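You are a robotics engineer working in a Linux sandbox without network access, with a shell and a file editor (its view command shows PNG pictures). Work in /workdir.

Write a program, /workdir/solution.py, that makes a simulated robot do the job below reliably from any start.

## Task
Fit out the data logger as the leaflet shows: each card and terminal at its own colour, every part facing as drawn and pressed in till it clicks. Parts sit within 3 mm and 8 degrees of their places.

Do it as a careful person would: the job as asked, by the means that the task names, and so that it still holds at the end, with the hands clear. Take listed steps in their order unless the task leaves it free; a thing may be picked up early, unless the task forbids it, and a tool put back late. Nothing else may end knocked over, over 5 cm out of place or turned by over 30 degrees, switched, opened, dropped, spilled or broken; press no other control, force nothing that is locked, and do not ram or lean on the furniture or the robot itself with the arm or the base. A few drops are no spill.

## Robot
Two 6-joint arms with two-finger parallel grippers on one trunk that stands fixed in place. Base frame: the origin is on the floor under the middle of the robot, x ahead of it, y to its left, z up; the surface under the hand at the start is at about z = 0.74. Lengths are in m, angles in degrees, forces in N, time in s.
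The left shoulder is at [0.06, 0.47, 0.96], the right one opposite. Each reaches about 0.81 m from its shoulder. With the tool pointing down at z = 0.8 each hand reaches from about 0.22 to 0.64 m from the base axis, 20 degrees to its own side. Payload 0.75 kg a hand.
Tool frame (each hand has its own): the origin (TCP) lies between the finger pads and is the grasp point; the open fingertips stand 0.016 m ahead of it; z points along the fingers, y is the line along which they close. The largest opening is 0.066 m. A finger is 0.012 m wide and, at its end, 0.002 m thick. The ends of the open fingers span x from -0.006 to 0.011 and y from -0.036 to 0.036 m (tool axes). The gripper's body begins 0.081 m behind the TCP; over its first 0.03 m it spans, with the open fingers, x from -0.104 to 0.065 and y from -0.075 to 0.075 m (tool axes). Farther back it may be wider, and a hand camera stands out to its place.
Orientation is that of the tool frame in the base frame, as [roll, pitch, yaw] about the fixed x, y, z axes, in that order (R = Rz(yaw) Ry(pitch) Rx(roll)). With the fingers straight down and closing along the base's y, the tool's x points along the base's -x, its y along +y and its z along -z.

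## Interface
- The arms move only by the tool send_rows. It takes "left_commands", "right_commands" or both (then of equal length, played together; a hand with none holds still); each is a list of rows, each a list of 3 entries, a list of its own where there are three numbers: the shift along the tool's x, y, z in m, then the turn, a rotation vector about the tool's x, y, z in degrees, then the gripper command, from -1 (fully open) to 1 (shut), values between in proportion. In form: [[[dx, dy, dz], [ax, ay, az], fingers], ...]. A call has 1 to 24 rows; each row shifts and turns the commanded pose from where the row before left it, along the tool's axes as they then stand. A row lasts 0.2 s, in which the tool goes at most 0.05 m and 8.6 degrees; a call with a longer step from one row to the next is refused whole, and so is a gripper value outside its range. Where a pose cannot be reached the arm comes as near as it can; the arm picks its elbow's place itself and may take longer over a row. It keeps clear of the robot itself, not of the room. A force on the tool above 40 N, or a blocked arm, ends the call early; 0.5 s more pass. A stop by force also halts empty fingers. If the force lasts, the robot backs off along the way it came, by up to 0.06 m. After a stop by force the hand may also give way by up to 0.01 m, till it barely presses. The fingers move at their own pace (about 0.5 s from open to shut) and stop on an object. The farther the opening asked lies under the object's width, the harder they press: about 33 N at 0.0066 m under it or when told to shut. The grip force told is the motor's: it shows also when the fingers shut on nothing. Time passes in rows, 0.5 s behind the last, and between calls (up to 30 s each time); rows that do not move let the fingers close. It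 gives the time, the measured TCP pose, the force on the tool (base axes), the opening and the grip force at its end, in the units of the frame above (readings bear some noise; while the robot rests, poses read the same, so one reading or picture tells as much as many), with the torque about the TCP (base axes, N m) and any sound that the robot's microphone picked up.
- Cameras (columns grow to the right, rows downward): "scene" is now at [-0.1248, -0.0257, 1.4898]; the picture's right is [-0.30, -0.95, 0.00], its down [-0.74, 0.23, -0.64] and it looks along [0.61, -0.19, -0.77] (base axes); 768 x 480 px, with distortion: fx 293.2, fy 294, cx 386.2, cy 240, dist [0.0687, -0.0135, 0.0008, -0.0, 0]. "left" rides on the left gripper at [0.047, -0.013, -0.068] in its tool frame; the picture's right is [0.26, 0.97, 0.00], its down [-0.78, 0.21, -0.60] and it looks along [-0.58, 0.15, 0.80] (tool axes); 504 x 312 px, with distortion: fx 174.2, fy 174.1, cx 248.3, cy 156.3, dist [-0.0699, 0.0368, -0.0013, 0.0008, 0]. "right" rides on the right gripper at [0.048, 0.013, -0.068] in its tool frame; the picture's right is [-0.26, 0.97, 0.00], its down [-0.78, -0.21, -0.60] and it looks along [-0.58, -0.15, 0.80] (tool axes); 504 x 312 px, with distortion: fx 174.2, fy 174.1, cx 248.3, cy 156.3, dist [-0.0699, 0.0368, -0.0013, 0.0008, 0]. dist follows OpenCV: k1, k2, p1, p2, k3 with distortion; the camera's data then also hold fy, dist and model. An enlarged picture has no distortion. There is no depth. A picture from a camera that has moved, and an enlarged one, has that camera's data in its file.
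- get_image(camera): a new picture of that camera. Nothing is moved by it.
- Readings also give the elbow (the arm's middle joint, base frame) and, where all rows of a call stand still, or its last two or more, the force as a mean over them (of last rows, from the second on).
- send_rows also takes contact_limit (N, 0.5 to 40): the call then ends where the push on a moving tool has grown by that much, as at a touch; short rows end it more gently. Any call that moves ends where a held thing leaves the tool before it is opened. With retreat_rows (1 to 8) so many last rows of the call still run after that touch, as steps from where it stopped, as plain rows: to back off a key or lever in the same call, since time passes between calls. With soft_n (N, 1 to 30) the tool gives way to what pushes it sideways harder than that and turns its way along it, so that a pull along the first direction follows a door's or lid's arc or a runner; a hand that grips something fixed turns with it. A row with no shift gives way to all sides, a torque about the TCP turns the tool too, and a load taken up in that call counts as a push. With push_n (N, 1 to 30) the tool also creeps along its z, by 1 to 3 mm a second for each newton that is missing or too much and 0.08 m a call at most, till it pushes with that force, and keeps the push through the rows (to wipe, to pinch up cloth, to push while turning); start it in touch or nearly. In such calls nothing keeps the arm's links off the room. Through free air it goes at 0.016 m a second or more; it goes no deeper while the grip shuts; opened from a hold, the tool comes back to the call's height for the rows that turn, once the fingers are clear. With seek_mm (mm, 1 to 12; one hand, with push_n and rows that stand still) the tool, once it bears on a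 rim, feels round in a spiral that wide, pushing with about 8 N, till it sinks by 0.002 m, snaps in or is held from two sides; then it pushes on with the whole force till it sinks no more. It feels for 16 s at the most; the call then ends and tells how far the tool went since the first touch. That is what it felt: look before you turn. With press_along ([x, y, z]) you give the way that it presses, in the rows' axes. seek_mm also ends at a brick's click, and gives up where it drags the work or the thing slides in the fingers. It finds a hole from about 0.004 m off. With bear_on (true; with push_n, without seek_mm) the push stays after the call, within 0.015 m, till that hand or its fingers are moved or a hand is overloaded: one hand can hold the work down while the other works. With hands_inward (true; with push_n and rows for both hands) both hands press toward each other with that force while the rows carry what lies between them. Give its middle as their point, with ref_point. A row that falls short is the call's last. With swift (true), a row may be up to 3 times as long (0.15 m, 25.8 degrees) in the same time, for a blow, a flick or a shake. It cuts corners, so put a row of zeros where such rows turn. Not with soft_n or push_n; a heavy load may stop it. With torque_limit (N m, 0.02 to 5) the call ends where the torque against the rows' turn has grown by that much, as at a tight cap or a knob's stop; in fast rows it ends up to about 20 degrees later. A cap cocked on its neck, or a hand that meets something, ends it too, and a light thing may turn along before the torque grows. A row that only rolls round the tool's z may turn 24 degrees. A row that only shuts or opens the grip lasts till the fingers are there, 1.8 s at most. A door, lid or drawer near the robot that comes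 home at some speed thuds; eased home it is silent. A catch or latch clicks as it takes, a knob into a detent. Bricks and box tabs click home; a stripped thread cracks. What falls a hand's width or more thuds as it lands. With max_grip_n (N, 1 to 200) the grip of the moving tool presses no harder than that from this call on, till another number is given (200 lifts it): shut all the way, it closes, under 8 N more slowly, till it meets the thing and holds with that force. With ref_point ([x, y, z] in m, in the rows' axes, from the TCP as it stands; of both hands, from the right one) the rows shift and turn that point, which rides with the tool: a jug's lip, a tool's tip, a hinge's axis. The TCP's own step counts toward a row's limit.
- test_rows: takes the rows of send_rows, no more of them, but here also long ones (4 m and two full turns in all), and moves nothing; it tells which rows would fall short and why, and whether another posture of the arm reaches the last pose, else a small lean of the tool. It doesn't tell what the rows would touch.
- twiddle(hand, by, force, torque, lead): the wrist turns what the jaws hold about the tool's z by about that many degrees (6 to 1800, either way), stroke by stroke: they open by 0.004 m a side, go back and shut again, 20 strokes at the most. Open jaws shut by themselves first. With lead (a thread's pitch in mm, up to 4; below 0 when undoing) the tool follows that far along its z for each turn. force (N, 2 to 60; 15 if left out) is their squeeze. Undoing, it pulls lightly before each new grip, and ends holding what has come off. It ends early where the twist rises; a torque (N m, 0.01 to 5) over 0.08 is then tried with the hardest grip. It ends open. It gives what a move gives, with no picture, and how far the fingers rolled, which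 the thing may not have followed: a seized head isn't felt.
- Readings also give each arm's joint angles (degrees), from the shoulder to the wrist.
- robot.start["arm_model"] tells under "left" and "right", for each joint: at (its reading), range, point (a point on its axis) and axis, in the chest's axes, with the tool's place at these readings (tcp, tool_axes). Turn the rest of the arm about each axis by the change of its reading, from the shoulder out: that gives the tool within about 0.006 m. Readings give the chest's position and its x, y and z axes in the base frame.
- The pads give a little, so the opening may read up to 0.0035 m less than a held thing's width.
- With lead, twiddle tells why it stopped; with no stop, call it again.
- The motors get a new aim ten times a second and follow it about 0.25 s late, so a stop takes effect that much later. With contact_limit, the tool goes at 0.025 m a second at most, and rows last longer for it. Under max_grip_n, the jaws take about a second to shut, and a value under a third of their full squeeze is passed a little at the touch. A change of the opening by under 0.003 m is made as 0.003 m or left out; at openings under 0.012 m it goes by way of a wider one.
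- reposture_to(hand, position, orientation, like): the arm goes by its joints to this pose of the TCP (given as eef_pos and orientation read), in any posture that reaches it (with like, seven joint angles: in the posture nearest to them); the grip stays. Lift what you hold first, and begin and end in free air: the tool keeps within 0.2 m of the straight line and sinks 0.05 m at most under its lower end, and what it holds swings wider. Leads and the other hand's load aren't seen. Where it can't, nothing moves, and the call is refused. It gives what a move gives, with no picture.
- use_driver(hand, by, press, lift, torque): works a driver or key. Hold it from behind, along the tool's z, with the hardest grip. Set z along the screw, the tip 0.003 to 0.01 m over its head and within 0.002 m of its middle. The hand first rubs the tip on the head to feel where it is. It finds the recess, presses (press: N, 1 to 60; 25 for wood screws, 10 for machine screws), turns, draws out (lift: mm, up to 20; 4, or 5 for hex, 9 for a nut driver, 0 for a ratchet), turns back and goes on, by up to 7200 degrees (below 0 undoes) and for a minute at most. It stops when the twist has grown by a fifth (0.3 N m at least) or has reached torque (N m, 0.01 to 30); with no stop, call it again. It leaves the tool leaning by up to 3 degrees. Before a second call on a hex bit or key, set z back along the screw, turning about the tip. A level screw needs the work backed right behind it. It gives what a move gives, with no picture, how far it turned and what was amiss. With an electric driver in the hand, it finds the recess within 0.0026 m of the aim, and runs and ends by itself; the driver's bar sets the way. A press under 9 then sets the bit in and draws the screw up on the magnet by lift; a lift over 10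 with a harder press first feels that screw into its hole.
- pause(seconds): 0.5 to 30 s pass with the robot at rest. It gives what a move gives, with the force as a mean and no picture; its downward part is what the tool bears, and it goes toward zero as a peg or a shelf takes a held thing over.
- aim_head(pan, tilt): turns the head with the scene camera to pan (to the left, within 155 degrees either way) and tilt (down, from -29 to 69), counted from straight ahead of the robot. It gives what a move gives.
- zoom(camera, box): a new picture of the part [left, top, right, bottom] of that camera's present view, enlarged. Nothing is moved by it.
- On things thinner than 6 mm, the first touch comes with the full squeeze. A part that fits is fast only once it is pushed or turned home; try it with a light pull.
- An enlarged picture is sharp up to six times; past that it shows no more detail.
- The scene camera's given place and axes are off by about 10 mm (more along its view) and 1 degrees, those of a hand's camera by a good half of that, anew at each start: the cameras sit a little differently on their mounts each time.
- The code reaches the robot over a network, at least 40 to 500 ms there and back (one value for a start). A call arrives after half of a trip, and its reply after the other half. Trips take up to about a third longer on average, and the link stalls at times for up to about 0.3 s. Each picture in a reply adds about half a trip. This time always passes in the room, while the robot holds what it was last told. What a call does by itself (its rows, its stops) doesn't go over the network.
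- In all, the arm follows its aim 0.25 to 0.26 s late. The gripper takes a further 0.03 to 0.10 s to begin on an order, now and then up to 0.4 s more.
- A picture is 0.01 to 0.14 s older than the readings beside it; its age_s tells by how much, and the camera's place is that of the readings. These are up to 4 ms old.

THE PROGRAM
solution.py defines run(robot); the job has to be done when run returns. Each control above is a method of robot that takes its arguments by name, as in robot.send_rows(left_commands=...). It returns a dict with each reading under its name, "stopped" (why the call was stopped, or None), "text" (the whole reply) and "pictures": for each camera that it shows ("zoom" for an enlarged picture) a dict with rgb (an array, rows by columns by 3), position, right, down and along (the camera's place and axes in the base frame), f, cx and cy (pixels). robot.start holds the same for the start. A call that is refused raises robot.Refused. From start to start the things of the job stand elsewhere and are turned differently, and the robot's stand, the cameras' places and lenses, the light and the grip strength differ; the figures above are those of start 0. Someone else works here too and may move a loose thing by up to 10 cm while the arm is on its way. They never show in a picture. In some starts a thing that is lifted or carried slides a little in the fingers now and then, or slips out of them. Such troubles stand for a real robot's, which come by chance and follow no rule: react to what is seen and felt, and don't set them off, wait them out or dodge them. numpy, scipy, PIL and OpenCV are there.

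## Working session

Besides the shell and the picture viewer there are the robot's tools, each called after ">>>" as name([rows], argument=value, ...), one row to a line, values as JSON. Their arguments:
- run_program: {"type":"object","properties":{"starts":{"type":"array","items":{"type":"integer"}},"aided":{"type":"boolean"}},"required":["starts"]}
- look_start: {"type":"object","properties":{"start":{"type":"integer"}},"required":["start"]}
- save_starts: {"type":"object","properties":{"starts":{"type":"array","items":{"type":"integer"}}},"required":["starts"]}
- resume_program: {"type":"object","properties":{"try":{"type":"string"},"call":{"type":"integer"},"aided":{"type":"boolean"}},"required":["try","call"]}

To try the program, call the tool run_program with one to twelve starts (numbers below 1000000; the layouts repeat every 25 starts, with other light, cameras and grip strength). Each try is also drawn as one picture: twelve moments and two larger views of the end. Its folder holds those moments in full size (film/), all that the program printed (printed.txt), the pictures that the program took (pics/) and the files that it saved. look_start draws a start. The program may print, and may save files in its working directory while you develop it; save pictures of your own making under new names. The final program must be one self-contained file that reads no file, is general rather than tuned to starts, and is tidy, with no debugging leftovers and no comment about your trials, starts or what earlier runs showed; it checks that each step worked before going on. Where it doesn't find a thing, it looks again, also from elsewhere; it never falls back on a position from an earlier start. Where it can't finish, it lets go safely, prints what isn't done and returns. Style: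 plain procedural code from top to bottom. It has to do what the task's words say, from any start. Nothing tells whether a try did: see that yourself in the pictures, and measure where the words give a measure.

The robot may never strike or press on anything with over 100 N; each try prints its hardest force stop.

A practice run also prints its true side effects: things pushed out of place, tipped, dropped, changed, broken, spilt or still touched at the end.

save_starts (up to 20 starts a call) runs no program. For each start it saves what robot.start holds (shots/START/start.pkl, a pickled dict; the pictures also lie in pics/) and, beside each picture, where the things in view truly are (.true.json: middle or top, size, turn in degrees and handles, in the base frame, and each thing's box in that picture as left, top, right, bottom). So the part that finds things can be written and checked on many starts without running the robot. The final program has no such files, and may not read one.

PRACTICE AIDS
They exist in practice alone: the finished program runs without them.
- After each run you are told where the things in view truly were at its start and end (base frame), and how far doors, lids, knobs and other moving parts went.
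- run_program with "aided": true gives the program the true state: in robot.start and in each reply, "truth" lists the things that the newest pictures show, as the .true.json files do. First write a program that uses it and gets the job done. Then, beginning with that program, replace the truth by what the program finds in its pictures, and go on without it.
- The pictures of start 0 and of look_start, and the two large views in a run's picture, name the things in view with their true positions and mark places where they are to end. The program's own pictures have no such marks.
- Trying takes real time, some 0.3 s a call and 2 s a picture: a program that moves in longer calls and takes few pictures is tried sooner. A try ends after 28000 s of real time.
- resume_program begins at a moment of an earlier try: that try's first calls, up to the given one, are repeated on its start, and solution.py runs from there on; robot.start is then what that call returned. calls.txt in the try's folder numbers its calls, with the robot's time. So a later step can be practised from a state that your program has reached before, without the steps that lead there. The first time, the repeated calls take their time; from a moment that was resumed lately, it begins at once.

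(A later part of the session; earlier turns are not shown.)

```bash
cd /workdir; cat src/e_see.py src/e_seek.py
```

```text
# ---------------------------------------------------------------- looking

LENSES = {}
GREYS = {}


def zoom(robot, camera, T, point, times):
    """An enlarged picture round the point, from the camera that is at T."""
    lens = LENSES[camera]
    Q = apply(inv(T), point)
    xy = Q[:2] / max(Q[2], 1e-3)
    r2 = min(xy @ xy, 2.0)
    middle = xy * (1 + lens['dist'][0] * r2 + lens['dist'][1] * r2 ** 2) * lens['f'] + [lens['cx'], lens['cy']]
    size = np.array(lens['rgb'].shape[1::-1])
    half = size / times / 2
    middle = np.clip(middle, half, size - half)
    return robot.zoom(camera=camera, box=np.r_[middle - half, middle + half].round().astype(int).tolist())['pictures']['zoom']


def hand_view(robot, hand, point, times):
    """A view of the point from the hand's camera, placed where that camera is believed to be."""
    arm = ARMS[hand]
    picture = zoom(robot, hand, tool_now(hand) @ arm['mount'], point, times)
    EXTRA.append((hand, CALLS[0], arm['read'], camera_pose(picture), arm['told']))  #D
    return make_view(hand, picture, tool_now(hand) @ arm['mount'], moved(finger_shapes(arm['width']), tool_now(hand)))


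def find_mount(robot, hand):
    """Finds where the hand's camera really sits, from the outline of the open fingers."""
    arm = ARMS[hand]
    arm['mount'] = arm['told']
    view = dict(hand_view(robot, hand, apply(tool_now(hand), (2, 0, 5)), 1.7), T=arm['told'], cover=[])
    outline = finger_outline(arm['width'])
    P, _, normal = edge_points(outline, np.eye(4), view, 8)
    grey = view['tone'].mean(2)
    grey = cv2.GaussianBlur(np.minimum(grey, np.percentile(grey, 15) + 0.5), (0, 0), 2.5)
    shifts = np.mgrid[-20:21:2, -20:21:2, -20:21:2].reshape(3, -1).T
    uv = project(view, P + shifts[:, None])
    best = shifts[(sample(grey, uv - 5 * normal) - sample(grey, uv + 5 * normal)).mean(1).argmax()]
    x, score, _ = fit(outline, np.eye(4), [view], doubt([8, 8, 8, 0.4, 0.4, 0.4]), arm['told'][:3, 3],
                      np.r_[best, 0, 0, 0], (16, 8, 4))
    arm['mount'] = inv(nudged(np.eye(4), x, arm['told'][:3, 3])) @ arm['told']
    print('  mount', hand, x.round(1), round(score, 2))  #D
    return score > 0.5


def scene_view(robot, point, times):
    picture = zoom(robot, 'scene', WORLD['scene'] @ WORLD['head'], point, times)
    return make_view('scene', picture, WORLD['scene'] @ camera_pose(picture))


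def note_grey(view):
    """Notes the tint in which the view's camera shows the grey jig."""
    P = apply(WORLD['chassis'], np.mgrid[-120:105:8, -290:290:8, 1:2].reshape(3, -1).T)
    uv = project(view, P[~hidden(P, view['T'][:3, 3], moved(standing_shapes(), WORLD['chassis']) + view['cover'])])
    if inside(view, uv).sum() > 50:
        GREYS[view['camera']] = np.median(sample(tint_of(view['rgb']), uv[None, inside(view, uv)])[0], 0)


def find_chassis(robot):
    """Finds the chassis with the scene camera, and that camera's error from the chassis' standing level."""
    shapes = FIXTURE + [s for y in RACK for s in moved(PARTS[0]['shapes'], shift(y=y))]
    for pan, tilt in ((-3, 48), (-20, 45), (15, 45)):
        robot.aim_head(pan=pan, tilt=tilt)
        WORLD['head'] = camera_pose(robot.get_image(camera='scene')['pictures']['scene'])
        T = shift(540, 0, TABLE + JIG) @ shift(y=700 * np.tan(np.radians(pan)))
        view = scene_view(robot, T[:3, 3], 2.0)
        T = locate(shapes, T, [view], doubt([45, 70, 8, 1, 1, 6]), T[:3, 3], 25000)['T']
        views = [scene_view(robot, apply(T, (0, y, 20)), 4.5) for y in (-110, 140)]
        found = locate(shapes, T, views, doubt([5, 5, 5, 1, 1, 1]), T[:3, 3])
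        print('  chassis', found['T'][:3, 3].round(1), turn_of(found['T']).round(1), round(found['score'], 2))  #D
        if found['score'] > 0.4:
            T, eye = found['T'], WORLD['head'][:3, 3]
            tilted = Rotation.align_vectors([[0, 0, 1]], [T[:3, 2]])[0].as_rotvec(degrees=True)
            level = nudged(np.eye(4), np.r_[0, 0, 0, 0.7 * tilted], eye)
            middle = apply(level, T[:3, 3])
            WORLD['chassis'] = shift(middle[0], middle[1], TABLE + JIG) @ spin(2, turn_of(T)[2])
            WORLD['scene'] = WORLD['chassis'] @ inv(T)
            note_grey(dict(view, T=WORLD['scene'] @ view['T']))
            return True
    return False


def track_chassis(robot):
    """Looks whether the jig, which stands loose, has been pushed aside, and takes along what is on it."""
    before = WORLD['chassis']
    middle = before[:3, 3]
    view = dict(scene_view(robot, middle + [0, 20, 20], 4), cover=loose_shapes())
    found = dict(T=before, score=0.0)
    for way, turn, count in ((4, 1, 3000), (35, 5, 25000), (4, 1, 3000)):
        if found['score'] < 0.45:
            found = locate(standing_shapes(), found['T'], [view], doubt([way, way, 0.1, 0.03, 0.03, turn]), middle, count)
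    x = np.r_[(found['T'] - before)[:2, 3], 0, 0, 0, turn_of(found['T'] @ inv(before))[2]]
    if found['score'] > 0.35 and norm(x * [1, 1, 0, 0, 0, 3]) > 1.5:
        print('  jig moved', x.round(1), round(found['score'], 2))  #D
        WORLD['chassis'] = nudged(before, x, middle)
        for part in PARTS:
            if part['T'] is not None and (np.abs(apply(inv(before), middle_of(part))[:2] + [8, 0]) < [120, 300]).all():
                part['T'] = nudged(part['T'], x, middle)
        for arm in ARMS.values():
            arm['doubt'][6:, 6:] += np.outer(x[:3], x[:3]) / max(norm(x[:3]) / 5, 1) ** 2


def take_bearings(robot, hand, point, but=None):
    """Corrects what is known of the arm's errors by where its camera sees the fixture round the point."""
    arm, view = ARMS[hand], hand_view(robot, hand, point, 1.6)
    cover = loose_shapes(but)
    if arm['held']:
        cover += moved(arm['held']['shapes'], tool_now(hand) @ arm['hold'])
    shapes, covered = standing_shapes(but), dict(view, cover=view['cover'] + cover)
    if len(edge_points(shapes, WORLD['chassis'], covered)[0]) < 250:
        return False
    known = arm['doubt']
    for pushed in (0, 8):
        arm['doubt'] = known + np.diag([0, 0, 0, 0, 0, 0, 1, 1, 0.1]) * pushed ** 2
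        J, spread = tool_doubt(hand)
        found = locate(shapes, WORLD['chassis'], [covered], spread, tool_now(hand)[:3, 3],
                       20000 if np.trace(spread) > 120 else 3000)
        print('  bearings', hand, found['x'].round(1), round(found['score'], 2), 'prior', np.sqrt(np.diag(spread)).round(1))  #D
        if found['score'] > 0.35:
            break
    else:
        arm['doubt'] = known
        return False
    if (np.abs(apply(inv(WORLD['chassis']), point)[:2]) < [68, 100]).all():  # the chassis has play in its jig
        shapes = [s for s in shapes if (np.abs(s['corners'][:, :2]) < [69, 101]).all()]
        x, _, H = fit(shapes, WORLD['chassis'], [covered], spread, tool_now(hand)[:3, 3], found['x'])
        if np.abs(x - found['x']).max() > 0.4: print('  chassis alone', (x - found['x']).round(1))  #D
        found.update(T=nudged(WORLD['chassis'], x, tool_now(hand)[:3, 3]), H=H)
    if hand not in GREYS:
        note_grey(dict(view, T=WORLD['chassis'] @ inv(found['T']) @ view['T']))
    true = WORLD['chassis'] @ inv(found['T']) @ tool_now(hand)
    gain = arm['doubt'] @ J.T @ inv(J @ arm['doubt'] @ J.T)
    for _ in range(3):
        now = tool_now(hand)
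        arm['error'] = arm['error'] + gain @ np.r_[true[:3, 3] - now[:3, 3], turn_of(true @ inv(now))]
    arm['doubt'] = arm['doubt'] - gain @ (J @ arm['doubt'] @ J.T - inv(found['H']) * 4 - doubt([0.3] * 3 + [0.15] * 3)) @ gain.T
    return True


def part_view(robot, camera, part, T):
    """A close view of the part at T, with the other things that may be in the way."""
    if camera == 'scene':
        view = scene_view(robot, middle_of(part, T), 6)
    else:
        eye = tool_now(camera) @ ARMS[camera]['mount']
        rays = unit(apply(inv(eye) @ T, part['corners']))
        middle = unit(rays.min(0) + rays.max(0))
        times = np.clip(0.75 * middle[2] ** 2 / (norm(rays - middle, axis=1).max() + 0.05), 1.2, 4)
        view = hand_view(robot, camera, apply(eye, 100 * middle), times)
    others = moved(standing_shapes(part), WORLD['chassis']) + loose_shapes(part)
    _, uv, normal = edge_points(others, np.eye(4), view, 1.5)
    return dict(view, cover=view['cover'] + others[1:], known=cKDTree(np.c_[uv, 2 * doubled(normal)]))


def see_held(robot, hand):
    """Finds how the part sits in the fingers, between which it may have slid and swung. Tells whether it was seen.

    A pose farther from the last one has to fit clearly better."""
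    arm = ARMS[hand]
    part, view = arm['held'], part_view(robot, hand, arm['held'], tool_now(hand) @ arm['hold'])
    tool = tool_now(hand)
    found = dict(score=0.0)
    for play in (0.2, 1, 3):
        spread = doubt(np.minimum(play, [9, 1, 9, 1, 9, 1]) * [1.5, 0.6, 1.5, 1.5, 3, 1.5], tool)
        trial = locate(part['shapes'], tool @ arm['hold'], [view], spread, apply(tool, TIP), int(2500 * play))
        for _ in range(3):
            if norm(trial['x']) > 1.5:
                again = locate(part['shapes'], trial['T'], [view], doubt([1, 0.3, 1, 0.5, 2, 0.5], tool), apply(tool, TIP), 800)
                trial = again if again['score'] > trial['score'] - 0.01 else dict(trial, x=np.zeros(6))
        print('  held', np.r_[apply(inv(tool) @ trial['T'] @ inv(arm['hold']), TIP) - TIP, turn_of(inv(tool) @ trial['T'] @ inv(arm['hold']))].round(1), round(trial['score'], 2))  #D
        found = trial if trial['score'] > found['score'] + 0.03 else found
        if found['score'] > 0.6 and play >= 1:
            break
    if found['score'] > 0.4:
        arm['hold'] = inv(tool) @ found['T']
    return found['score'] > 0.4


# ---------------------------------------------------------------- finding loose parts

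def likeness(view, part):
    """For each pixel of the view, how well it has the part's colour."""
    tint = np.array(TINTS[part['name']])
    off = norm(tint_of(view['rgb']) - GREYS[view['camera']] - tint, axis=2) / (0.08 + 0.14 * norm(tint))
    return np.exp(-0.5 * off ** 2).astype(np.float32)


def inner_pixels(part, T, view, outline):
    """Pixels on the part's coloured body that lie well off its edges."""
    corners = part['shapes'][0]['corners']
    uv = project(view, apply(T, RANDOM.uniform(corners.min(0) + 0.5, corners.max(0) - 0.5, (80, 3))))
    return uv[np.argsort(-norm(uv[:, None] - outline, axis=2).min(1))[:16]]


def explained(view, part):
    """Where a wide view shows the edges of known things, or something large that stands beside the jig."""
    chassis = WORLD['chassis']
    odd = (norm(tint_of(view['rgb']) - GREYS[view['camera']] - TINTS['table'], axis=2) > 0.2).astype(np.uint8)
    jig = project(view, apply(chassis, FIXTURE[0]['corners'])).clip(-9999, 9999)
    cv2.fillConvexPoly(odd, cv2.convexHull(jig.astype(np.int32)), 0)
    mask = cv2.dilate(cv2.morphologyEx(cv2.medianBlur(odd, 9), cv2.MORPH_OPEN, np.ones((45, 45))), np.ones((5, 5)))
    shapes = moved(standing_shapes(part), chassis) + loose_shapes(part)
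    columns, rows = edge_points(shapes, np.eye(4), dict(view, cover=[]), 2)[1].round().astype(int).T
    mask[rows, columns] = 1
    return cv2.dilate(mask, np.ones((5, 5)))


def value_at(view, image, points):
    """What the image, which matches the view, holds at each of the points; 0 outside it."""
    uv = project(view, points)
    seen = inside(view, uv, 10)
    columns, rows = (uv * seen[:, None]).astype(int).T
    return image[rows, columns] * seen


def tinted(view, part, points):
    """Which of the points the view shows near something of the part's colour."""
    return value_at(view, cv2.dilate(cv2.blur(likeness(view, part), (5, 5)), np.ones((21, 21))), points) > 0.4


def scan(part, view, lies):
    """Poses in which a wide view might show the part lying about in one of these ways, each with its merit."""
    flow = flow_of(tone_of(cv2.medianBlur(view['rgb'], 5)), 0.8 * view['grain'])
    like = likeness(view, part) * (1 - norm(flow, axis=2))
    if norm(TINTS[part['name']]) < 0.2:
        flow *= 1 - explained(view, part)[..., None]
    flow = cv2.GaussianBlur(flow, (0, 0), 1.0)
    x, y = np.mgrid[-350:215:2, -400:400:2].reshape(2, -1)
    places = apply(WORLD['chassis'], np.c_[x, y, np.where((np.abs(x) < 68) & (np.abs(y) < 100), BOARD, -JIG / 2)])
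    busy = value_at(view, cv2.blur(norm(flow, axis=2), (31, 31)), places + [0, 0, 8])
    places = places[tinted(view, part, places + [0, 0, 8]) & (busy > 0.08)]
    cells = places // [100 if view['camera'] == 'scene' else 40]
    gap = max(3, np.ptp(part['corners'], axis=0).max() / 18)
    found = []
    for cell in np.unique(cells, axis=0):
        here = places[(cells == cell).all(1)]
        moves = (project(view, here) - project(view, here.mean(0)))[:, None]
        for T in shift(*here.mean(0)) @ lies:
            _, uv, normal = edge_points(part['rough'], T, dict(view, cover=[]), gap)
            if len(uv) > 10:
                merit = (sample(flow, moves + uv) * doubled(normal)).sum(2).mean(1)
                merit *= sample(like, moves + inner_pixels(part, T, view, uv)).mean(1)
                found.append((merit.max(), shift(*here[merit.argmax()] - here.mean(0)) @ T))
    return found


def middle_of(part, T=None):
    return apply(part['T'] if T is None else T, part['middle'])


def turned(part, T, turn):
    """The pose T turned about the part's middle, along the part's own axes."""
    return T @ shift(*part['middle']) @ turn @ shift(*-part['middle'])


def apart(A, B):
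    """The angle between two poses."""
    return norm(turn_of(A @ inv(B)), axis=-1)


def rested(part, T, eye):
    """The pose T moved along the line of sight to where the part rests on what is under it."""
    ground = cv2.erode(np.minimum(height_maps(part, grow=(1,))[0], TABLE + JIG + BOARD), np.ones((3, 3)))
    points = apply(T, np.r_[part['corners'], (part['corners'] + part['middle']) / 2])
    steps = np.arange(25, -25, -0.5)[:, None] * unit(middle_of(part, T) - eye)
    gaps = np.sort(above(ground, points + steps[:, None]), axis=1)[:, :3].mean(1)
    return shift(*steps[np.argmax(gaps > 0)]) @ T if gaps.max() > 0 else T


def weigh_twins(part, T, view):
    """Adds what the view says of the part's look-alike poses at T to its votes, and gives the likeliest of them."""
    if len(part['twins']) == 1:
        return T
    poses = T @ part['twins']
    part['votes'] += [(P, evidence(part['holes'], P, view)) for P in poses]
    tally = np.array([sum(value for voted, value in part['votes'] if apart(voted, P) < 35) for P in poses])
    first, second = np.argsort(-tally, kind='stable')[:2]
    part.update(margin=tally[first] - tally[second], rival=poses[second])
    print('    twins', tally.round(1))  #D
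    return poses[first]


def confirm(part, T, view):
    """How sure it is, by its edges and its colour, that a close view shows the part near T; and its pose there."""
    turn, middle = min(7, 250 / np.ptp(part['corners'], axis=0).max()), middle_of(part, T)
    level = locate(part['rough'], T, [view], doubt([3, 3, 3, 0.7, 0.7, turn]), middle, 1500)['T']
    tilted = locate(part['rough'], level, [view], doubt([2, 2, 2, 8, 8, turn]), middle, 2500)['T']
    score, T = max((agreement(part['rough'], level, view), level),
                   (agreement(part['rough'], tilted, view) - 0.04, tilted), key=first_of)
    if score <= 0:
        return 0.0, T
    if len(part['twins']) > 1 and score > 0.3:
        twin = max(T @ part['twins'], key=lambda P: evidence(part['holes'], P, view))
        twin = locate(part['shapes'], twin, [view], doubt([1, 1, 1, 3, 3, 3]), middle, 500)['T']
        score, T = max((score, T), (agreement(part['shapes'], twin, view), twin), key=first_of)
    outline = edge_points(part['rough'], T, dict(view, cover=[]), 3)[1]
    like = sample(likeness(view, part), inner_pixels(part, T, view, outline)[None]).mean()
    return score * min(0.3 + 2 * like, 1), T


def seat_of(part, T):
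    """The home or card place in which the part at T stands, fully or part way, if any."""
    places = WORLD['chassis'] @ np.array(part['homes'] + list(CARD_PLACES) * (part['name'] in SLOTS))
    offsets = (T - places)[:, :3, 3]
    near = (norm(offsets[:, :2], axis=1) < 7) & (offsets[:, 2] > -6) & (offsets[:, 2] < part['depth'] + 5)
    near &= apart(places, T) < 14
    return places[near.argmax()] if near.any() else None


def candidates(part, views, lies):
    """The few different poses that the wide views suggest most."""
    found = sorted((pair for view in views for pair in scan(part, view, lies)), key=first_of, reverse=True)
    chosen = []
    for merit, T in found[:400]:
        close = [U for U in chosen if norm(middle_of(part, T) - middle_of(part, U)) < 20]
        if len(chosen) < 14 and merit > 0.4 * found[0][0] and len(close) < 6 \
                and all(apart(T @ part['twins'], U).min() > 25 for U in close):
            chosen.append(T)
    return chosen


def best_of(robot, camera, part, guesses):
    """Looks closely at each guess. Gives the best score, with its pose and its view."""
    views, results = [], [(0.0, None, None)]
    for T in guesses:
        middle = middle_of(part, T)
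        view = next((view for point, view in views if norm(point - middle) < (60 if camera == 'scene' else 20)), None)
        if view is None:
            if max(results, key=first_of)[0] > 0.62:
                continue
            view = part_view(robot, camera, part, T)
            views.append((middle, view))
        results.append((*confirm(part, T, view), view))
    if len(results) > 1: print('  scores', part['name'], np.round([r[0] for r in results[1:]], 2))  #D
    return max(results, key=first_of)


def wide_views(robot):
    return [scene_view(robot, apply(WORLD['chassis'], (-65, y, 0)), 900 / LENSES['scene']['f']) for y in (-190, 170)]


def find(robot, part, views=None):
    """Finds the part: where it was last known, else in a card's place, else lying flat, else lying anyhow.

    It looks with the camera of the wide views, if such are given. Tells whether it found the part."""
    camera, size = views[0]['camera'] if views else 'scene', np.ptp(part['corners'], axis=0).max()
    best = best_of(robot, camera, part, [] if part['T'] is None else [part['T']])
    for stage, enough in enumerate((0.52, 0.52, 0.56 * (norm(TINTS[part['name']]) > 0.2))):
        if best[0] >= enough or best[0] > 0.45 and seat_of(part, best[1]) is not None:
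            break
        views = views or wide_views(robot)
        if stage == 0:
            places = WORLD['chassis'] @ CARD_PLACES[:8 * (part['name'] in SLOTS)]
            guesses = [T for view in views for T in places[tinted(view, part, apply(places, (-20, 0, 68)))]]
        elif stage == 1:
            period = 180 if len(part['twins']) > 1 or len(part['homes']) > 1 else 360
            turns = spin(2, np.arange(0, period, min(12, 400 / size)))
            guesses = candidates(part, views, np.concatenate([turns @ rest for rest in part['rests']]))
        else:
            lies = [spin(2, RANDOM.uniform(0, 360)) @ resting(part['shapes'], part['middle'], up)
                    for up in RANDOM.normal(size=(1000, 3))]
            guesses = candidates(part, views, np.array(lies))
        score, T, view = best_of(robot, camera, part, guesses)
        if score > 0.3 and stage > 0:
            score, T = max((score, T), confirm(part, turned(part, T, spin(2, 180)), view), key=first_of)
        if score > best[0] + 0.03:
            best, part['votes'] = (score, T, view), []
    score, T, view = best
    if score < 0.4:
        part.update(T=None, lodged=False, votes=[])
        return False
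    T = weigh_twins(part, T, view)
    part['lodged'] = seat_of(part, T) is not None
    part['T'] = T if part['lodged'] else rested(part, T, view['T'][:3, 3])
    print('  found', part['name'], round(score, 2), middle_of(part).round(1), turn_of(part['T']).round(), part['lodged'], round(part['margin'], 1))  #D
    return True


def see_loose(robot, hand, part):
    """Where the hand's camera shows the part, by that arm's reckoning; None if it isn't about where it was."""
    middle = middle_of(part)
    take_bearings(robot, hand, middle, part)
    view = part_view(robot, hand, part, part['T'])
    turn = min(4, 200 / np.ptp(part['corners'], axis=0).max())
    spread = doubt([2, 2, 2, 3, 3, turn]) + np.pad(tool_doubt(hand)[1][:3, :3], (0, 3))
    results = [locate(part['shapes'], part['T'], [view], spread, middle, 6000)]
    if len(part['twins']) > 1 and not part['lodged'] and (part['margin'] < 6 or results[0]['merit'] < 0.65):
        rolls = turned(part, part['T'], np.array([np.eye(4), spin(0, 90), spin(1, 90), spin(2, 90)]))
        results += [locate(part['rough'], T, [view], spread, middle, 6000) for T in rolls]
    found = results[np.argmax([r['merit'] - 0.04 * (k > 1) for k, r in enumerate(results)])]
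    print('  seen', found['x'].round(1), np.round([r['merit'] for r in results], 2), round(agreement(part['rough'], found['T'], view), 2))  #D
    if found['merit'] < 0.42:
        return None
    T = weigh_twins(part, found['T'], view)
    if len(part['twins']) > 1:
        T = locate(part['shapes'], T, [view], doubt([2, 2, 2, 2, 2, 2]), middle_of(part, T), 1500)['T']
    part['T'] = shift(*middle - middle_of(part, T)) @ T
    return T
```

```bash
cd /workdir; cat src/f_plan.py
```

```text
# ---------------------------------------------------------------- planning

CELL = 2.0
CORNER = np.array([0.0, -900.0])
SLICES = np.array([16, 12, 8, 4, 0, -5, -10, -16, -23, -30, -37, -45, -52])
FINGER = np.array([(np.interp(z, [-52, -43, -35, 16], x), np.interp(z, [-52, -35, 16], y), z) for z in SLICES
                   for x in ([-28, -25, -20, -2.3], [2.6] * 4, [32, 28, 20, 7.5]) for y in ([6, 5, 0], [25, 24, 1.8])])
SKEWS = list(product((0, -15, 15, -28, 28, -42, 42), (0, -10, 10, -20, 20, -32, 32)))
BODY = np.array([(x, y, z) for x in (-24, 0, 24) for y in range(-75, 76, 15) for z in (-81, -111)]
                + [(x, y, z) for x in (-55, -80, -104) for y in (-24, 0, 24) for z in (-100, -135)]
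                + [(x, y, z) for x, z in ((42, -74), (54, -66), (65, -84), (45, -110)) for y in (-20, 0, 20)], float)


def height_maps(but=None, grow=(3, 9, 35)):
    """How high things stand round each place: for the fingers, for the gripper's body and for the arm."""
    chassis = WORLD['chassis']
    clutter = [box(-110, 400, -900, -385, 0, 150), box(-110, 400, 480, 900, 0, 150), box(195, 400, -900, 900, 0, 280)]
    shapes = moved(standing_shapes(but) + clutter, chassis) + loose_shapes(but) + [box(0, 205, -900, 900, 0, 858)]
    heights = np.full((900, 480), TABLE, np.float32)
    for s in sorted(shapes, key=lambda s: s['corners'][:, 2].max()):
        outline = cv2.convexHull(((s['corners'][:, :2] - CORNER) / CELL * 16).astype(np.int32))
        cv2.fillConvexPoly(heights, outline, float(s['corners'][:, 2].max()), shift=4)
    return [cv2.dilate(heights, cv2.getStructuringElement(cv2.MORPH_ELLIPSE, (n, n))) for n in grow]


def above(heights, P):
    cells = ((P[..., :2] - CORNER) / CELL + 0.5).astype(int)
    return P[..., 2] - heights[cells[..., 1].clip(0, 899), cells[..., 0].clip(0, 479)]


def room(maps, hand, q, opening):
    """How far the fingers, and how far the rest of the arm, are above what lies under them, for many postures."""
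    tools = tool_at(hand, q)
    P = apply(tools, np.r_[FINGER, FINGER * [1, -1, 1]])
    P += np.repeat([0.5, -0.5], len(FINGER))[:, None] * (tools[:, :3, 1] * np.reshape(opening, (-1, 1)))[:, None]
    links = np.concatenate([apply(frames(hand, q)[3], [(0, 0, 0), (0, 0, -70), (0, 0, -140)]),
                            apply(tools, [(0, 0, -150)])], 1)
    body = np.minimum(above(maps[1], apply(tools, BODY)).min(1), above(maps[2], links).min(1) - 35)
    return above(maps[0], P).min(1), body


def strain(maps, hand, tools, openings, rise=25.0):
    """How awkward each tool pose is for the arm, coming straight down to it from rise above; inf where it won't do."""
    cost = np.full(len(tools), np.inf)
    index = np.flatnonzero(tools[:, 2, 2] < -0.3)
    q, high = joints_for(hand, tools[index]), joints_for(hand, shift(z=rise) @ tools[index])
    good = (np.minimum(q, high) > LOW + [6, 6, 18, 8, 13, 8]) & (np.maximum(q, high) < HIGH - [8, 3, 8, 8, 8, 8])
    good = (good & (np.abs(q - high) < 60)).all(1)
    index, q = index[good], q[good]
    if len(index):
        openings = np.broadcast_to(openings, len(tools))[index]
        fingers, body = room(maps, hand, q, openings)
        fingers = np.minimum(fingers, room(maps, hand, q, np.maximum(openings - 10, 0))[0])
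        lean = np.degrees(np.arccos(-tools[index, 2, 2].clip(-1, 1)))
        excess = np.array([lean / 50, (lean - 52) / 7, (q[:, 1] - 60) / 6, (62 - q[:, 2]) / 20, (46 - q[:, 2]) / 6,
                           (30 - q[:, 4]) / 20, (15 - body) / 12, (4 - fingers) / 5])
        cost[index] = np.where((fingers > 0.4) & (body > 3), (excess.clip(0) ** 2).sum(0), np.inf)
    return cost


def skewed(tools, skew):
    """The tool poses turned about their fingertips: by one angle round the plumb line and by another out of level."""
    turns = Rotation.from_rotvec([0, 0, skew[0]] + skew[1] * np.cross(tools[..., :3, 1], [0, 0, 1]), degrees=True)
    tips = apply(tools, TIP)
    return pose(turns.as_matrix(), tips - turns.apply(tips) + [0, 0, abs(skew[1]) / 12]) @ tools


def spare_for(skew):
    """By how much the fingers open wider than the part."""
    return 12 + abs(skew[0]) / 2 + abs(skew[1]) / 6


def grip_costs(part, maps, T, spare, skew=(0, 0)):
    """For each hand and each grip, the cost of holding the part at T with the fingers opening by spare.

    The hand's camera sees too little of the part if it looks straight down or nearly level."""
    level = np.flatnonzero(np.abs(part['grips'][:, :3, 1] @ T[2, :3]) < 0.4)
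    costs = np.full((2, len(part['grips'])), np.inf)
    for k, hand in enumerate(SIDE):
        if len(level):
            tools = skewed(T @ part['grips'][level], skew)
            sight = np.degrees(np.arccos(tools[:, 2, :3] @ unit(ARMS[hand]['mount'][:3, 3] - TIP)))
            costs[k, level] = strain(maps, hand, tools, np.minimum(part['widths'][level] + spare, 66))
            costs[k, level] += np.maximum((22 - sight) / 10, (sight - 60) / 14).clip(0) ** 2
    unsure = abs(skew[0]) / 6 + abs(skew[1]) / 6 + (part['widths'] * skew[1] / 290) ** 4
    return (costs + part['costs'] / 2 + unsure).ravel()


def occupant(place, part):
    """The part, be it this one or another, that stands where this one would be at the place; or None."""
    return next((other for other in PARTS if other['T'] is not None
                 and norm(middle_of(other) - middle_of(part, place)) < 21), None)


def resting_places(part, maps):
    """Poses in which the part may be set down on the way, and what each adds to the cost."""
    places, is_card = [], part['name'] in SLOTS
    if is_card:
        places = [(T, 0) for T in WORLD['chassis'] @ CARD_PLACES if occupant(T, part) is None]
    for x, y in ((320, 0), (330, 60), (330, -60), (340, -150), (340, -250), (340, 150)):
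        for rest in part['rests'][:1 if part['name'] == 'card retainer' else 3]:
            for T in shift(x, y, TABLE) @ spin(2, np.arange(0, 360, 30)) @ rest:
                P = apply(T, part['corners'])
                if (P[:, 2] - above(maps[2], P) < TABLE + 1).all():
                    places.append((T, 8 * is_card))
    return places


def plan(part, shunned, early=False):
    """The first move of the best way home for the part: hand, grip, its skew and where to. Early, it stops on the way.

    A skewed grip reaches farther, since the closing fingers turn the part, but it is too unsure to go home with."""
    maps = height_maps(part)
    places = list(WORLD['chassis'] @ np.array(part['homes']))
    homes = len(places)
    skews = SKEWS[:1] if part['lodged'] else SKEWS
    start = np.array([grip_costs(part, maps, part['T'], spare_for(skew), skew) for skew in skews])
    for hand, grip in shunned:
        alike = np.abs(part['grips'] - part['grips'][grip])[:, :3, :3].max((1, 2)) < 0.3
        start[:, list(SIDE).index(hand) * len(alike) + np.flatnonzero(alike)] += 2
    onward = 1.5 * np.array([grip_costs(part, maps, T, 6) for T in places])
    if (occupant(places[0], part) or part) is not part:
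        return None
    if early or (start[0] + onward).min() > 7:
        stops = resting_places(part, maps)
        places += [T for T, _ in stops]
        costs = np.array([grip_costs(part, maps, T, 12) + extra / 2 for T, extra in stops]).reshape(-1, start.shape[1])
        left = np.full(len(costs), np.inf)
        for _ in range(3):
            left = 5 + (costs + np.r_[onward, costs + left[:, None]].min(0)).min(1)
        onward = np.r_[onward, costs + left[:, None]]
    total = onward + np.r_[[start[0] + (np.inf if early else 0)] * homes, np.tile(start.min(0), (len(places) - homes, 1))]
    place, choice = np.unravel_index(total.argmin(), total.shape)
    skew = skews[start[:, choice].argmin() if place >= homes else 0]
    print('  plan', part['name'], total.min().round(1), start[:, choice].min().round(1), skew, 'home' if place < homes else places[place][:3, 3].round())  #D
    if np.isinf(total.min()):
        return None
    side, grip = divmod(choice, len(part['grips']))
    print('   ', list(SIDE)[side], 'tips', apply(part['grips'][grip], TIP).round(), 'closing', part['grips'][grip][:3, 1].round(), 'along', (part['T'] @ part['grips'][grip])[:3, 2].round(2), (places[place] @ part['grips'][grip])[:3, 2].round(2), 'x up', (part['T'] @ part['grips'][grip])[2, 0].round(2))  #D
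    return list(SIDE)[side], grip, skew, places[place]


def shortfall(maps, hand, route):
    """By how much the arm and what it holds come too near to things at worst, on a route of joint angles.

    Passing close beside a tall thing counts for a little."""
    arm = ARMS[hand]
    q = np.concatenate([route[:1]] + [between(hand, a, b, 8) for a, b in zip(route, route[1:])])
    tools, points = tool_at(hand, q), TIP[None]
    if arm['held']:
        points = apply(arm['hold'], np.linspace(arm['held']['middle'], arm['held']['corners'][::3], 4).reshape(-1, 3))
    near, far = (above(heights, apply(tools, points)).min(1) for heights in maps[1:])
    clear = np.array([np.min([*room(maps, hand, q, arm['width'])] + [near] * bool(arm['held']), 0), far])
    way = np.r_[0, np.cumsum(norm(np.diff(tools[:, :3, 3], axis=0), axis=1))]
    wanted = np.minimum([[35], [10]], np.minimum(clear[:, :1] + way / 3, clear[:, -1:] + (way[-1] - way) / 3) - 4)
    return (wanted - clear).max(1).clip(0) @ [1, 0.1]


def route_to(hand, goal, least):
    """Joint angles that lead to the goal by way of two lifted postures; None if there is no room for any."""
    start, maps, routes = ARMS[hand]['q'], height_maps(ARMS[hand]['held']), []
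    lifts = [(lift, bend * lift) for lift in (0, 5, 11, 20, 32) if lift >= least for bend in (0, 0.7)[:1 + (lift > 5)]]
    for pair in sorted(product(lifts, lifts), key=lambda pair: np.sum(np.multiply(pair, [1, 0.2]))):
        route = np.array([start, start, goal, goal])
        share = np.clip((route[1:3, 1] + 32) / (np.array(pair)[:, 0] + 1e-6), 0, 1)
        route[1:3, 1:3] += share[:, None] * pair * [-1, 1]
        routes.append((shortfall(maps, hand, route), route))
        if routes[-1][0] < 1:
            break
    short, route = min(routes, key=first_of)
    print('  travel', hand, goal.round(), 'lift', (route[1:3, 1:3] - route[[0, 3], 1:3]).round().ravel(), 'short', round(short, 1))  #D
    if short < 25:
        return [q for a, b in zip(route, route[1:])
                for q in np.linspace(a, b, int(np.ceil((np.abs(b - a) / [45, 45, 45, 90, 90, 120]).max())) + 1)[1:]]


def travel(robot, hand, T):
    """Takes the tool to T over whatever stands in the way, by a higher route if one fails. Tells if it is there."""
    goal = joints_for(hand, T)
    if ((goal > LOW) & (goal < HIGH + 4)).all():
        for least in (0, 11, 20):
            anchor(robot, hand)
            route = route_to(hand, goal, least)
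            if route is None:
                break
            if all(jump(robot, hand, q) for q in route):
                return True
    return False


def park(robot, hand):
    """Takes the arm out of the other's way and out of the scene camera's view."""
    for _ in range(3):
        if travel(robot, hand, shift(310, 480 * SIDE[hand], 1030) @ leaning(0, 0)):
            return
        glide(robot, hand, 50)


def vantage(robot, point, facings, distance=1.0):
    """Takes a hand's camera to where it sees the point, from along one of the facings if it can. Gives the hand."""
    tools = np.concatenate([leaning(np.arange(0, 360, 15), lean, flip) for lean in (0, 20, 40) for flip in (0, 180)])
    tools = shift(*point) @ tools @ shift(46 * distance, 0, -70 * distance)
    maps, options = height_maps(), []
    for hand, arm in ARMS.items():
        sight = unit((tools @ arm['mount'])[:, :3, 3] - point)
        costs = strain(maps, hand, shift(z=-20) @ tools, 66) + np.abs(joints_for(hand, tools)[:, 5]) / 150
        costs += 20 * np.maximum(0.6 - (sight @ np.transpose(facings)).max(1), 0)
        options.append((costs.min(), hand, tools[costs.argmin()]))
    cost, hand, T = min(options, key=lambda option: option[0])
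    return hand if np.isfinite(cost) and travel(robot, hand, T) else None
```

```bash
cd /workdir; cat src/g_job.py; cat src/dbg.py
```

```text
# ---------------------------------------------------------------- the job

def wake(robot):
    """Clears the view, gauges the cameras and the arms, and finds everything. Tells whether that worked."""
    note_reply(robot.start)
    LENSES.update(robot.start['pictures'])
    for hand, arm in ARMS.items():
        arm['told'] = inv(arm['read']) @ camera_pose(robot.start['pictures'][hand])
    for hand, s in SIDE.items():
        for heading in (0, -60, 60):
            jump(robot, hand, joints_for(hand, shift(310, 480 * s, 1030) @ leaning(0, 0, heading)))
            if find_mount(robot, hand):
                break
    if not find_chassis(robot):
        return False
    views = wide_views(robot)
    for part in sorted(PARTS, key=lambda part: -norm(TINTS[part['name']])):
        find(robot, part, views)
    for hand, s in SIDE.items():
        for y in (100, 160, 40):
            travel(robot, hand, shift(500, y * s, 940) @ leaning(-20 * s, 45, 180))
            if take_bearings(robot, hand, apply(WORLD['chassis'], (0, 50 * s, 20))):
                break
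        else:
            return False
        park(robot, hand)
    return True


def search(robot, part, closely):
    """Looks for the part with the scene camera; if that fails or is not trusted, also from the hands."""
    track_chassis(robot)
    if find(robot, part) and not closely:
        return True
    seen = part['T']
    spots = [(60, -100, 0), (60, 100, 0), (-60, 0, 0), (-60, -260, 0), (-60, 260, 0), (-220, -120, 0), (-220, 120, 0)]
    for point in ([] if seen is None else [middle_of(part)]) + list(apply(WORLD['chassis'], spots)):
        hand = vantage(robot, point, [(0, 0, 1)], 3.0)
        if hand is not None:
            take_bearings(robot, hand, point, part)
            found = find(robot, part, [hand_view(robot, hand, point, 1.7)])
            park(robot, hand)
            if found:
                return True
    part['T'] = seen
    return seen is not None


def inspect(robot, part):
    """Looks at the part from other sides till it is plain which way it faces. Tells whether it is still there."""
    for _ in range(4):
        if part['margin'] > 6:
            break
        best, rival = part['T'], part['rival']
        same_top = best[:3, 2] @ rival[:3, 2] > 0.7
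        hand = vantage(robot, middle_of(part), [-T[:3, 0] if same_top else T[:3, 2] for T in (best, rival)])
        if hand is None:
            break
        seen = see_loose(robot, hand, part)
        park(robot, hand)
        if seen is None:
            return False
    return True


def holding(hand):
    arm = ARMS[hand]
    return arm['held'] is not None and arm['width'] > arm['held_width'] - 3


def pick(robot, hand, part, grip, skew):
    """Takes the part and lifts it clear. Tells whether that worked."""
    arm, G, width = ARMS[hand], part['grips'][grip], part['widths'][grip]
    planned, opening = part['T'], width + spare_for(skew) + 1
    set_fingers(robot, hand, opening)
    if not travel(robot, hand, shift(z=40) @ skewed(planned @ G, skew)):
        return False
    T = see_loose(robot, hand, part)
    if T is None or apart(T, planned) > 12:
        return False
    tool = skewed(T @ G, skew)
    sink(robot, hand, shift(z=16) @ tool, [TIP], 9)
    left = sink(robot, hand, tool, [TIP], 4)
    if abs(skew[1]) > 10:
        set_fingers(robot, hand, width + (opening - width) / 2)
        left = sink(robot, hand, shift(z=-2.5) @ tool, [TIP], 2) - 2.5
    print('  at grip', (apply(tool_now(hand), TIP) - apply(tool, TIP)).round(1), turn_of(tool_now(hand) @ inv(tool)).round(1))  #D
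    if left > 4 or not -4 < set_fingers(robot, hand, 0) - width < 2 + norm(skew) / 5:
        print('  width', arm['width'])  #D
        set_fingers(robot, hand, opening)
        glide(robot, hand, 40)
        return False
    print('  gripped', round(arm['width'], 1), 'of', width)  #D
    miss = inv(tool_now(hand)) @ tool
    hold = shift(*apply(miss, TIP) * [1, 0, 1]) @ spin(1, turn_of(miss)[1]) @ shift(*-TIP) @ inv(G)
    arm.update(held=part, held_width=min(arm['width'], width), hold=hold)
    if part['lodged'] and not slide(robot, hand, part['depth'] + 3, 12, PADS, 0.7):
        return False
    glide(robot, hand, 15 if part['lodged'] else 30)
    part.update(T=None, lodged=False)
    if holding(hand):
        see_held(robot, hand)
    return holding(hand)


def aim_for(hand, place, height=0.0):
    """The tool's pose that puts the held part that high over the place; and the part's foot, in the tool's frame."""
    hold, corners = ARMS[hand]['hold'], ARMS[hand]['held']['corners']
    heights = apply(place, corners)[:, 2]
    return shift(z=height) @ place @ inv(hold), apply(hold, corners[heights < heights.min() + 6])


def check_hold(robot, hand, place):
    """Looks at the held part and its place. Gives how far aside of it the part's foot is, and its corners' heights."""
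    take_bearings(robot, hand, place[:3, 3], ARMS[hand]['held'])
    see_held(robot, hand)
    T, foot = aim_for(hand, place)
    print('  misfit', np.round(gap_to(hand, T, foot), 1), turn_of(tool_now(hand) @ ARMS[hand]['hold'] @ inv(place)).round(1))  #D
    return gap_to(hand, T, foot)[0], (apply(tool_now(hand), foot) - apply(T, foot))[:, 2]


def set_down(robot, hand, place):
    """Stands the held part on the table. Tells whether it bears on it."""
    check_hold(robot, hand, place)
    sink(robot, hand, *aim_for(hand, place, 12), 8)
    left = sink(robot, hand, *aim_for(hand, place, -14), 2.5)
    print('  down', np.round(gap_to(hand, *aim_for(hand, place)), 1), ARMS[hand]['force'])  #D
    relax(robot, hand)
    return left < 26


def slant_to(part, T, point):
    """How far aside a push from the point must go for each mm down, to aim at the part's catch and set it upright."""
    way = apply(T, part['catch']) - point
    tilt = T[:2, 2] * np.sign(T[2, 2])
    return np.clip(way[:2] / -way[2] - 6 * tilt, -0.6, 0.6) * (part['name'] in SLOTS)


def withdraw(robot, hand, place, rim):
    """Draws the held part up out of the place, whose rim is that high. Tells whether it came free."""
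    relax(robot, hand)
    way = rim + 3 - gap_to(hand, *aim_for(hand, place))[1]
    if way > 1 and not slide(robot, hand, way, 12, PADS, 0.7):
        return False
    glide(robot, hand, 10)
    return True


def insert(robot, hand, place, home):
    """Leads the held part into the place, and presses it in if that is its home. Tells whether it stands in it.

    After landing on the rim it aims a little aside, first along the camera's sight, where that judges worst. A card
    is aimed a little to its handle's side, since a push on its far corner would swing it in the fingers."""
    arm, part = ARMS[hand], ARMS[hand]['held']
    rim, clicks, presses = part['depth'] if home else 21, WORLD['clicks'], 0
    sight = unit(tool_now(hand)[:3, :3] @ (TIP - arm['mount'][:3, 3]) * [1, 1, 0])
    asides = np.r_[[np.zeros(3)], apply(spin(2, [0, 180, 90, 270]), 1.2 * sight)]
    if part['name'] in SLOTS:
        asides = asides / 2 - 0.7 * place[:3, 0]
    for _ in range(16):
        if not holding(hand) or WORLD['clicks'] > clicks:
            break
        off, heights = check_hold(robot, hand, place)
        clear = 0 if bearing(hand) else heights.min() - rim
        if clear > 0 and joints_for(hand, aim_for(hand, place, rim)[0])[2] < 29:
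            break
        if clear > 13 or clear > 5 and off > 4:
            sink(robot, hand, *aim_for(hand, place, rim + 9), 7)
        elif clear > 2:
            sink(robot, hand, *aim_for(hand, shift(*asides[0]) @ place, rim + 2), 2.5)
            feel(robot, hand, *aim_for(hand, shift(*asides[0]) @ place, 0.6 * rim))
        elif off > 3.5 + rim / 12 or heights.max() > 0.85 * rim:
            asides = np.roll(asides, -1, 0)
            if not withdraw(robot, hand, place, rim):
                return True
        else:
            high = sink(robot, hand, *aim_for(hand, place @ spin(1, 0.5 * (part['name'] in SLOTS))), 2.5)
            print('  sunk to', np.round(gap_to(hand, *aim_for(hand, place)), 1), arm['force'])  #D
            pads = apply(tool_now(hand), PADS)
            if not home or WORLD['clicks'] > clicks:
                relax(robot, hand)
                return True
            slide(robot, hand, -high - 8, 22 + 4 * presses, PADS, 0.4, slant_to(part, place, pads))
            presses += 1 if norm((apply(place, part['catch']) - pads)[:2]) < 38 else 3
            if WORLD['clicks'] > clicks or presses > 2 or not slide(robot, hand, 9, 12, PADS, 0.7):
                return True
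    if WORLD['clicks'] == clicks and holding(hand):
        withdraw(robot, hand, place, rim)
    return WORLD['clicks'] > clicks


def put(robot, hand, place):
    """Takes the held part to the place, to stay there. Tells whether it rests there."""
    part = ARMS[hand]['held']
    seat = seat_of(part, place)
    if not holding(hand) or not travel(robot, hand, aim_for(hand, place, 28 + part['depth'] * (seat is not None))[0]):
        return False
    if seat is None:
        return set_down(robot, hand, place)
    return insert(robot, hand, seat, is_home(part, seat))


def let_go(robot, hand):
    """Opens the fingers a little and takes them up and off the part."""
    arm, part = ARMS[hand], ARMS[hand]['held']
    part.update(T=None, votes=[])
    if holding(hand):
        T = tool_now(hand) @ arm['hold']
        part.update(T=T, lodged=seat_of(part, T) is not None, votes=[(T, min(part['margin'], 8))])
    arm['held'] = None
    set_fingers(robot, hand, arm['width'] + 10)
    glide(robot, hand, 35)


def move(robot, part, shunned, early=False):
    """Takes the part one move nearer to its home. Tells whether there is a way."""
    step = plan(part, shunned, early)
    if step is None:
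        return False
    hand, grip, skew, place = step
    origin = part['T']
    if not pick(robot, hand, part, grip, skew):
        shunned.append((hand, grip))
    elif not put(robot, hand, place) and holding(hand):
        shunned.append((hand, grip))
        if not put(robot, hand, origin):
            sink(robot, hand, shift(z=-190) @ tool_now(hand), [TIP], 4)
            relax(robot, hand)
    if ARMS[hand]['held']:
        let_go(robot, hand)
    park(robot, hand)
    return True


def press_home(robot, part):
    """Presses on a part that stands in its home with the tips of the shut fingers."""
    clicks, home = WORLD['clicks'], WORLD['chassis'] @ part['homes'][0]
    tools = np.concatenate([leaning(np.arange(0, 360, 15), lean, flip) for lean in range(0, 61, 10) for flip in (0, 180)])
    tips = np.where(tools[:, 2, :1] < 0, [7.5, 0, 16], [-2.3, 0, 16])
    for point in apply(home, part['presses']):
        tools[:, :3, 3] = point - np.einsum('nij,nj->ni', tools[:, :3, :3], tips)
        costs = np.array([strain(height_maps(), hand, shift(z=12) @ tools, 0) for hand in SIDE])
        side, k = np.unravel_index(costs.argmin(), costs.shape)
        hand = list(SIDE)[side]
        set_fingers(robot, hand, 0)
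        if np.isfinite(costs.min()) and travel(robot, hand, shift(z=part['depth'] + 20) @ tools[k]):
            take_bearings(robot, hand, point, part)
            sink(robot, hand, shift(z=10) @ tools[k], [tips[k]], 6)
            high = sink(robot, hand, shift(z=-3) @ tools[k], [tips[k]], 2.5)
            print('  touched', hand, (apply(tool_now(hand), tips[k]) - point).round(1), tools[k][:3, 2].round(2))  #D
            if WORLD['clicks'] == clicks:
                slide(robot, hand, -high - 4, 30, tips[k], 0.25, slant_to(part, part['T'], point))
            glide(robot, hand, 30)
        park(robot, hand)
        if WORLD['clicks'] > clicks:
            return


def is_home(part, seat):
    return seat is not None and norm(WORLD['chassis'] @ np.array(part['homes']) - seat, axis=(1, 2)).min() < 1


def at_home(part):
    """Whether the part stands in its home, fully or part way."""
    seat = None if part['T'] is None else seat_of(part, part['T'])
    return is_home(part, seat) and (part['name'] != 'card retainer' or apart(seat, part['T']) < 2)


def fit_part(robot, part):
    """Takes the part home, by as many moves as that needs, and notes whether it has clicked in."""
    clicks, shunned, presses, misses = WORLD['clicks'], [], 0, 0
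    for _ in range(10):
        checkpoint()  #D
        if not search(robot, part, misses > 1):
            return
        before = middle_of(part)
        if at_home(part) and presses < 2:
            presses += 1
            press_home(robot, part)
        elif inspect(robot, part):
            presses = 0
            if not move(robot, part, shunned):
                if misses > 1:
                    return
                misses += 1
        if part['T'] is not None and is_home(part, seat_of(part, part['T'])) and WORLD['clicks'] > clicks:
            part.update(T=seat_of(part, part['T']), done=True)
            return
        misses = misses + 1 if part['T'] is not None and norm(middle_of(part) - before) < 3 and not presses else 0


def behind_chassis(part):
    """Whether the part lies where the fitted cards would bar the way to it."""
    x, y, _ = (0, 0, 0) if part['T'] is None else apply(inv(WORLD['chassis']), middle_of(part))
    return x > 68 and abs(y) < 140 and not part['lodged']


def run(robot):
    ready = wake(robot)
    for part in PARTS * 3:
        if ready and behind_chassis(part) and search(robot, part, False) and behind_chassis(part):
            move(robot, part, [], early=True)
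    for step in (PARTS[:4], PARTS[4:5], PARTS[5:6], PARTS[6:]):
        for part in step * 2:
            if ready and not part['done']:
                print('==', part['name'])  #D
                fit_part(robot, part)
        ready = all(part['done'] for part in step)
    for hand in SIDE:
        set_fingers(robot, hand, 66)
    left = [part['name'] for part in PARTS if not part['done']]
    print('Not done: ' + ', '.join(left) if left else 'All parts have clicked into their places.')


# ---- dev hooks
import pickle, time, sys, base64
np.set_printoptions(precision=2, suppress=True, linewidth=200)
LOG = []
EXTRA = []
JOINTS = []
VERBOSE = True
VIEWS = {}
CALLS = [0]
MARKS = {}
RESUME = None
_locate = locate
_make_view = make_view
def make_view(camera, picture, T, cover=()):
    v = _make_view(camera, picture, T, cover); v['id'] = len(VIEWS); VIEWS[v['id']] = {k: picture[k] for k in ('rgb', 'f', 'cx', 'cy')}
    VIEWS[v['id']].update(rgb=cv2.imencode('.jpg', v['rgb'], [cv2.IMWRITE_JPEG_QUALITY, 93, cv2.IMWRITE_JPEG_SAMPLING_FACTOR, cv2.IMWRITE_JPEG_SAMPLING_FACTOR_444])[1], camera=camera, T=T, call=CALLS[0], width=ARMS.get(camera, {}).get('width'), mount=ARMS.get(camera, {}).get('mount'))
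    return v
def locate(shapes, T, views, spread, pivot, *a, **k):
    r = _locate(shapes, T, views, spread, pivot, *a, **k)
    f = sys._getframe(1)
    while f.f_code.co_name.startswith('<'): f = f.f_back
    LOG.append(dict(by=f.f_code.co_name, T=T, spread=spread, pivot=pivot, r=r, args=a, part=(f.f_locals.get('part') or {}).get('name'),
                    views=[dict(id=v['id'], T=v['T'], uv0=edge_points(shapes, T, v, 4)[1].astype(np.float32), uv=edge_points(shapes, r['T'], v, 3)[1].astype(np.float32)) for v in views]))
    if f.f_code.co_name != 'confirm' or LOG[-2]['by'] != 'confirm': print(' [%d]' % (len(LOG) - 1), end='')
    return r
CAP = 3500
class Capped(Exception): pass
class Counted:
    def __init__(s, robot): s.robot, s.start, s.Refused = robot, robot.start, robot.Refused
    def __getattr__(s, name):
        def call(**k):
            CALLS[0] += 1
            if CALLS[0] > CAP: raise Capped()
            return getattr(s.robot, name)(**k)
        return call
def trace(tag, hand, T, points):
    arm = ARMS[hand]
    print('    ' + tag, np.round(gap_to(hand, T, points), 1), (apply(tool_now(hand), points) - apply(T, points)).mean(0).round(1), turn_of(tool_now(hand) @ inv(T)).round(1), arm['force'], (solve_joints(hand, arm['aim']) - arm['q']).round(1))
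def checkpoint():
    lenses = {c: dict({k: v for k, v in l.items() if k != 'rgb'}, shape=l['rgb'].shape) for c, l in LENSES.items()}
    MARKS[CALLS[0]] = pickle.dumps((ARMS, WORLD, GREYS, lenses, [{k: p[k] for k in ('T', 'lodged', 'done', 'votes', 'margin', 'rival') if k in p} for p in PARTS]))
    print('-- call', CALLS[0], 'cpu', round(time.process_time()))
if 'wake' in globals():
    _wake = wake
    def wake(robot):
        if RESUME is None:
            return _wake(robot)
        CALLS[0] = RESUME[0]
        arms, world, greys, lenses, parts = pickle.loads(base64.b64decode(RESUME[1]))
        ARMS.update(arms); WORLD.update(world); GREYS.update(greys)
        LENSES.update({c: dict(l, rgb=np.zeros(l['shape'], np.uint8)) for c, l in lenses.items()})
        for p, q in zip(PARTS, parts): p.update(q)
        return True
_run = run
def run(robot):
    t = time.process_time()
    try:
        _run(Counted(robot))
    except Capped:
        print('CAPPED')
    except Exception:
        import traceback; print('CRASH', traceback.format_exc())
    finally:
        pickle.dump(dict(JOINTS=JOINTS, LOG=LOG, VIEWS=VIEWS, MARKS=MARKS, EXTRA=globals().get('EXTRA'), WORLD=WORLD, GREYS=GREYS), open('log.pkl', 'wb'))
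        print(' ' * 2500 + '.')
        print('cpu', round(time.process_time() - t), 'pictures', len(VIEWS), 'calls', CALLS[0], 'not done', [p['name'] for p in PARTS if not p['done']])
```

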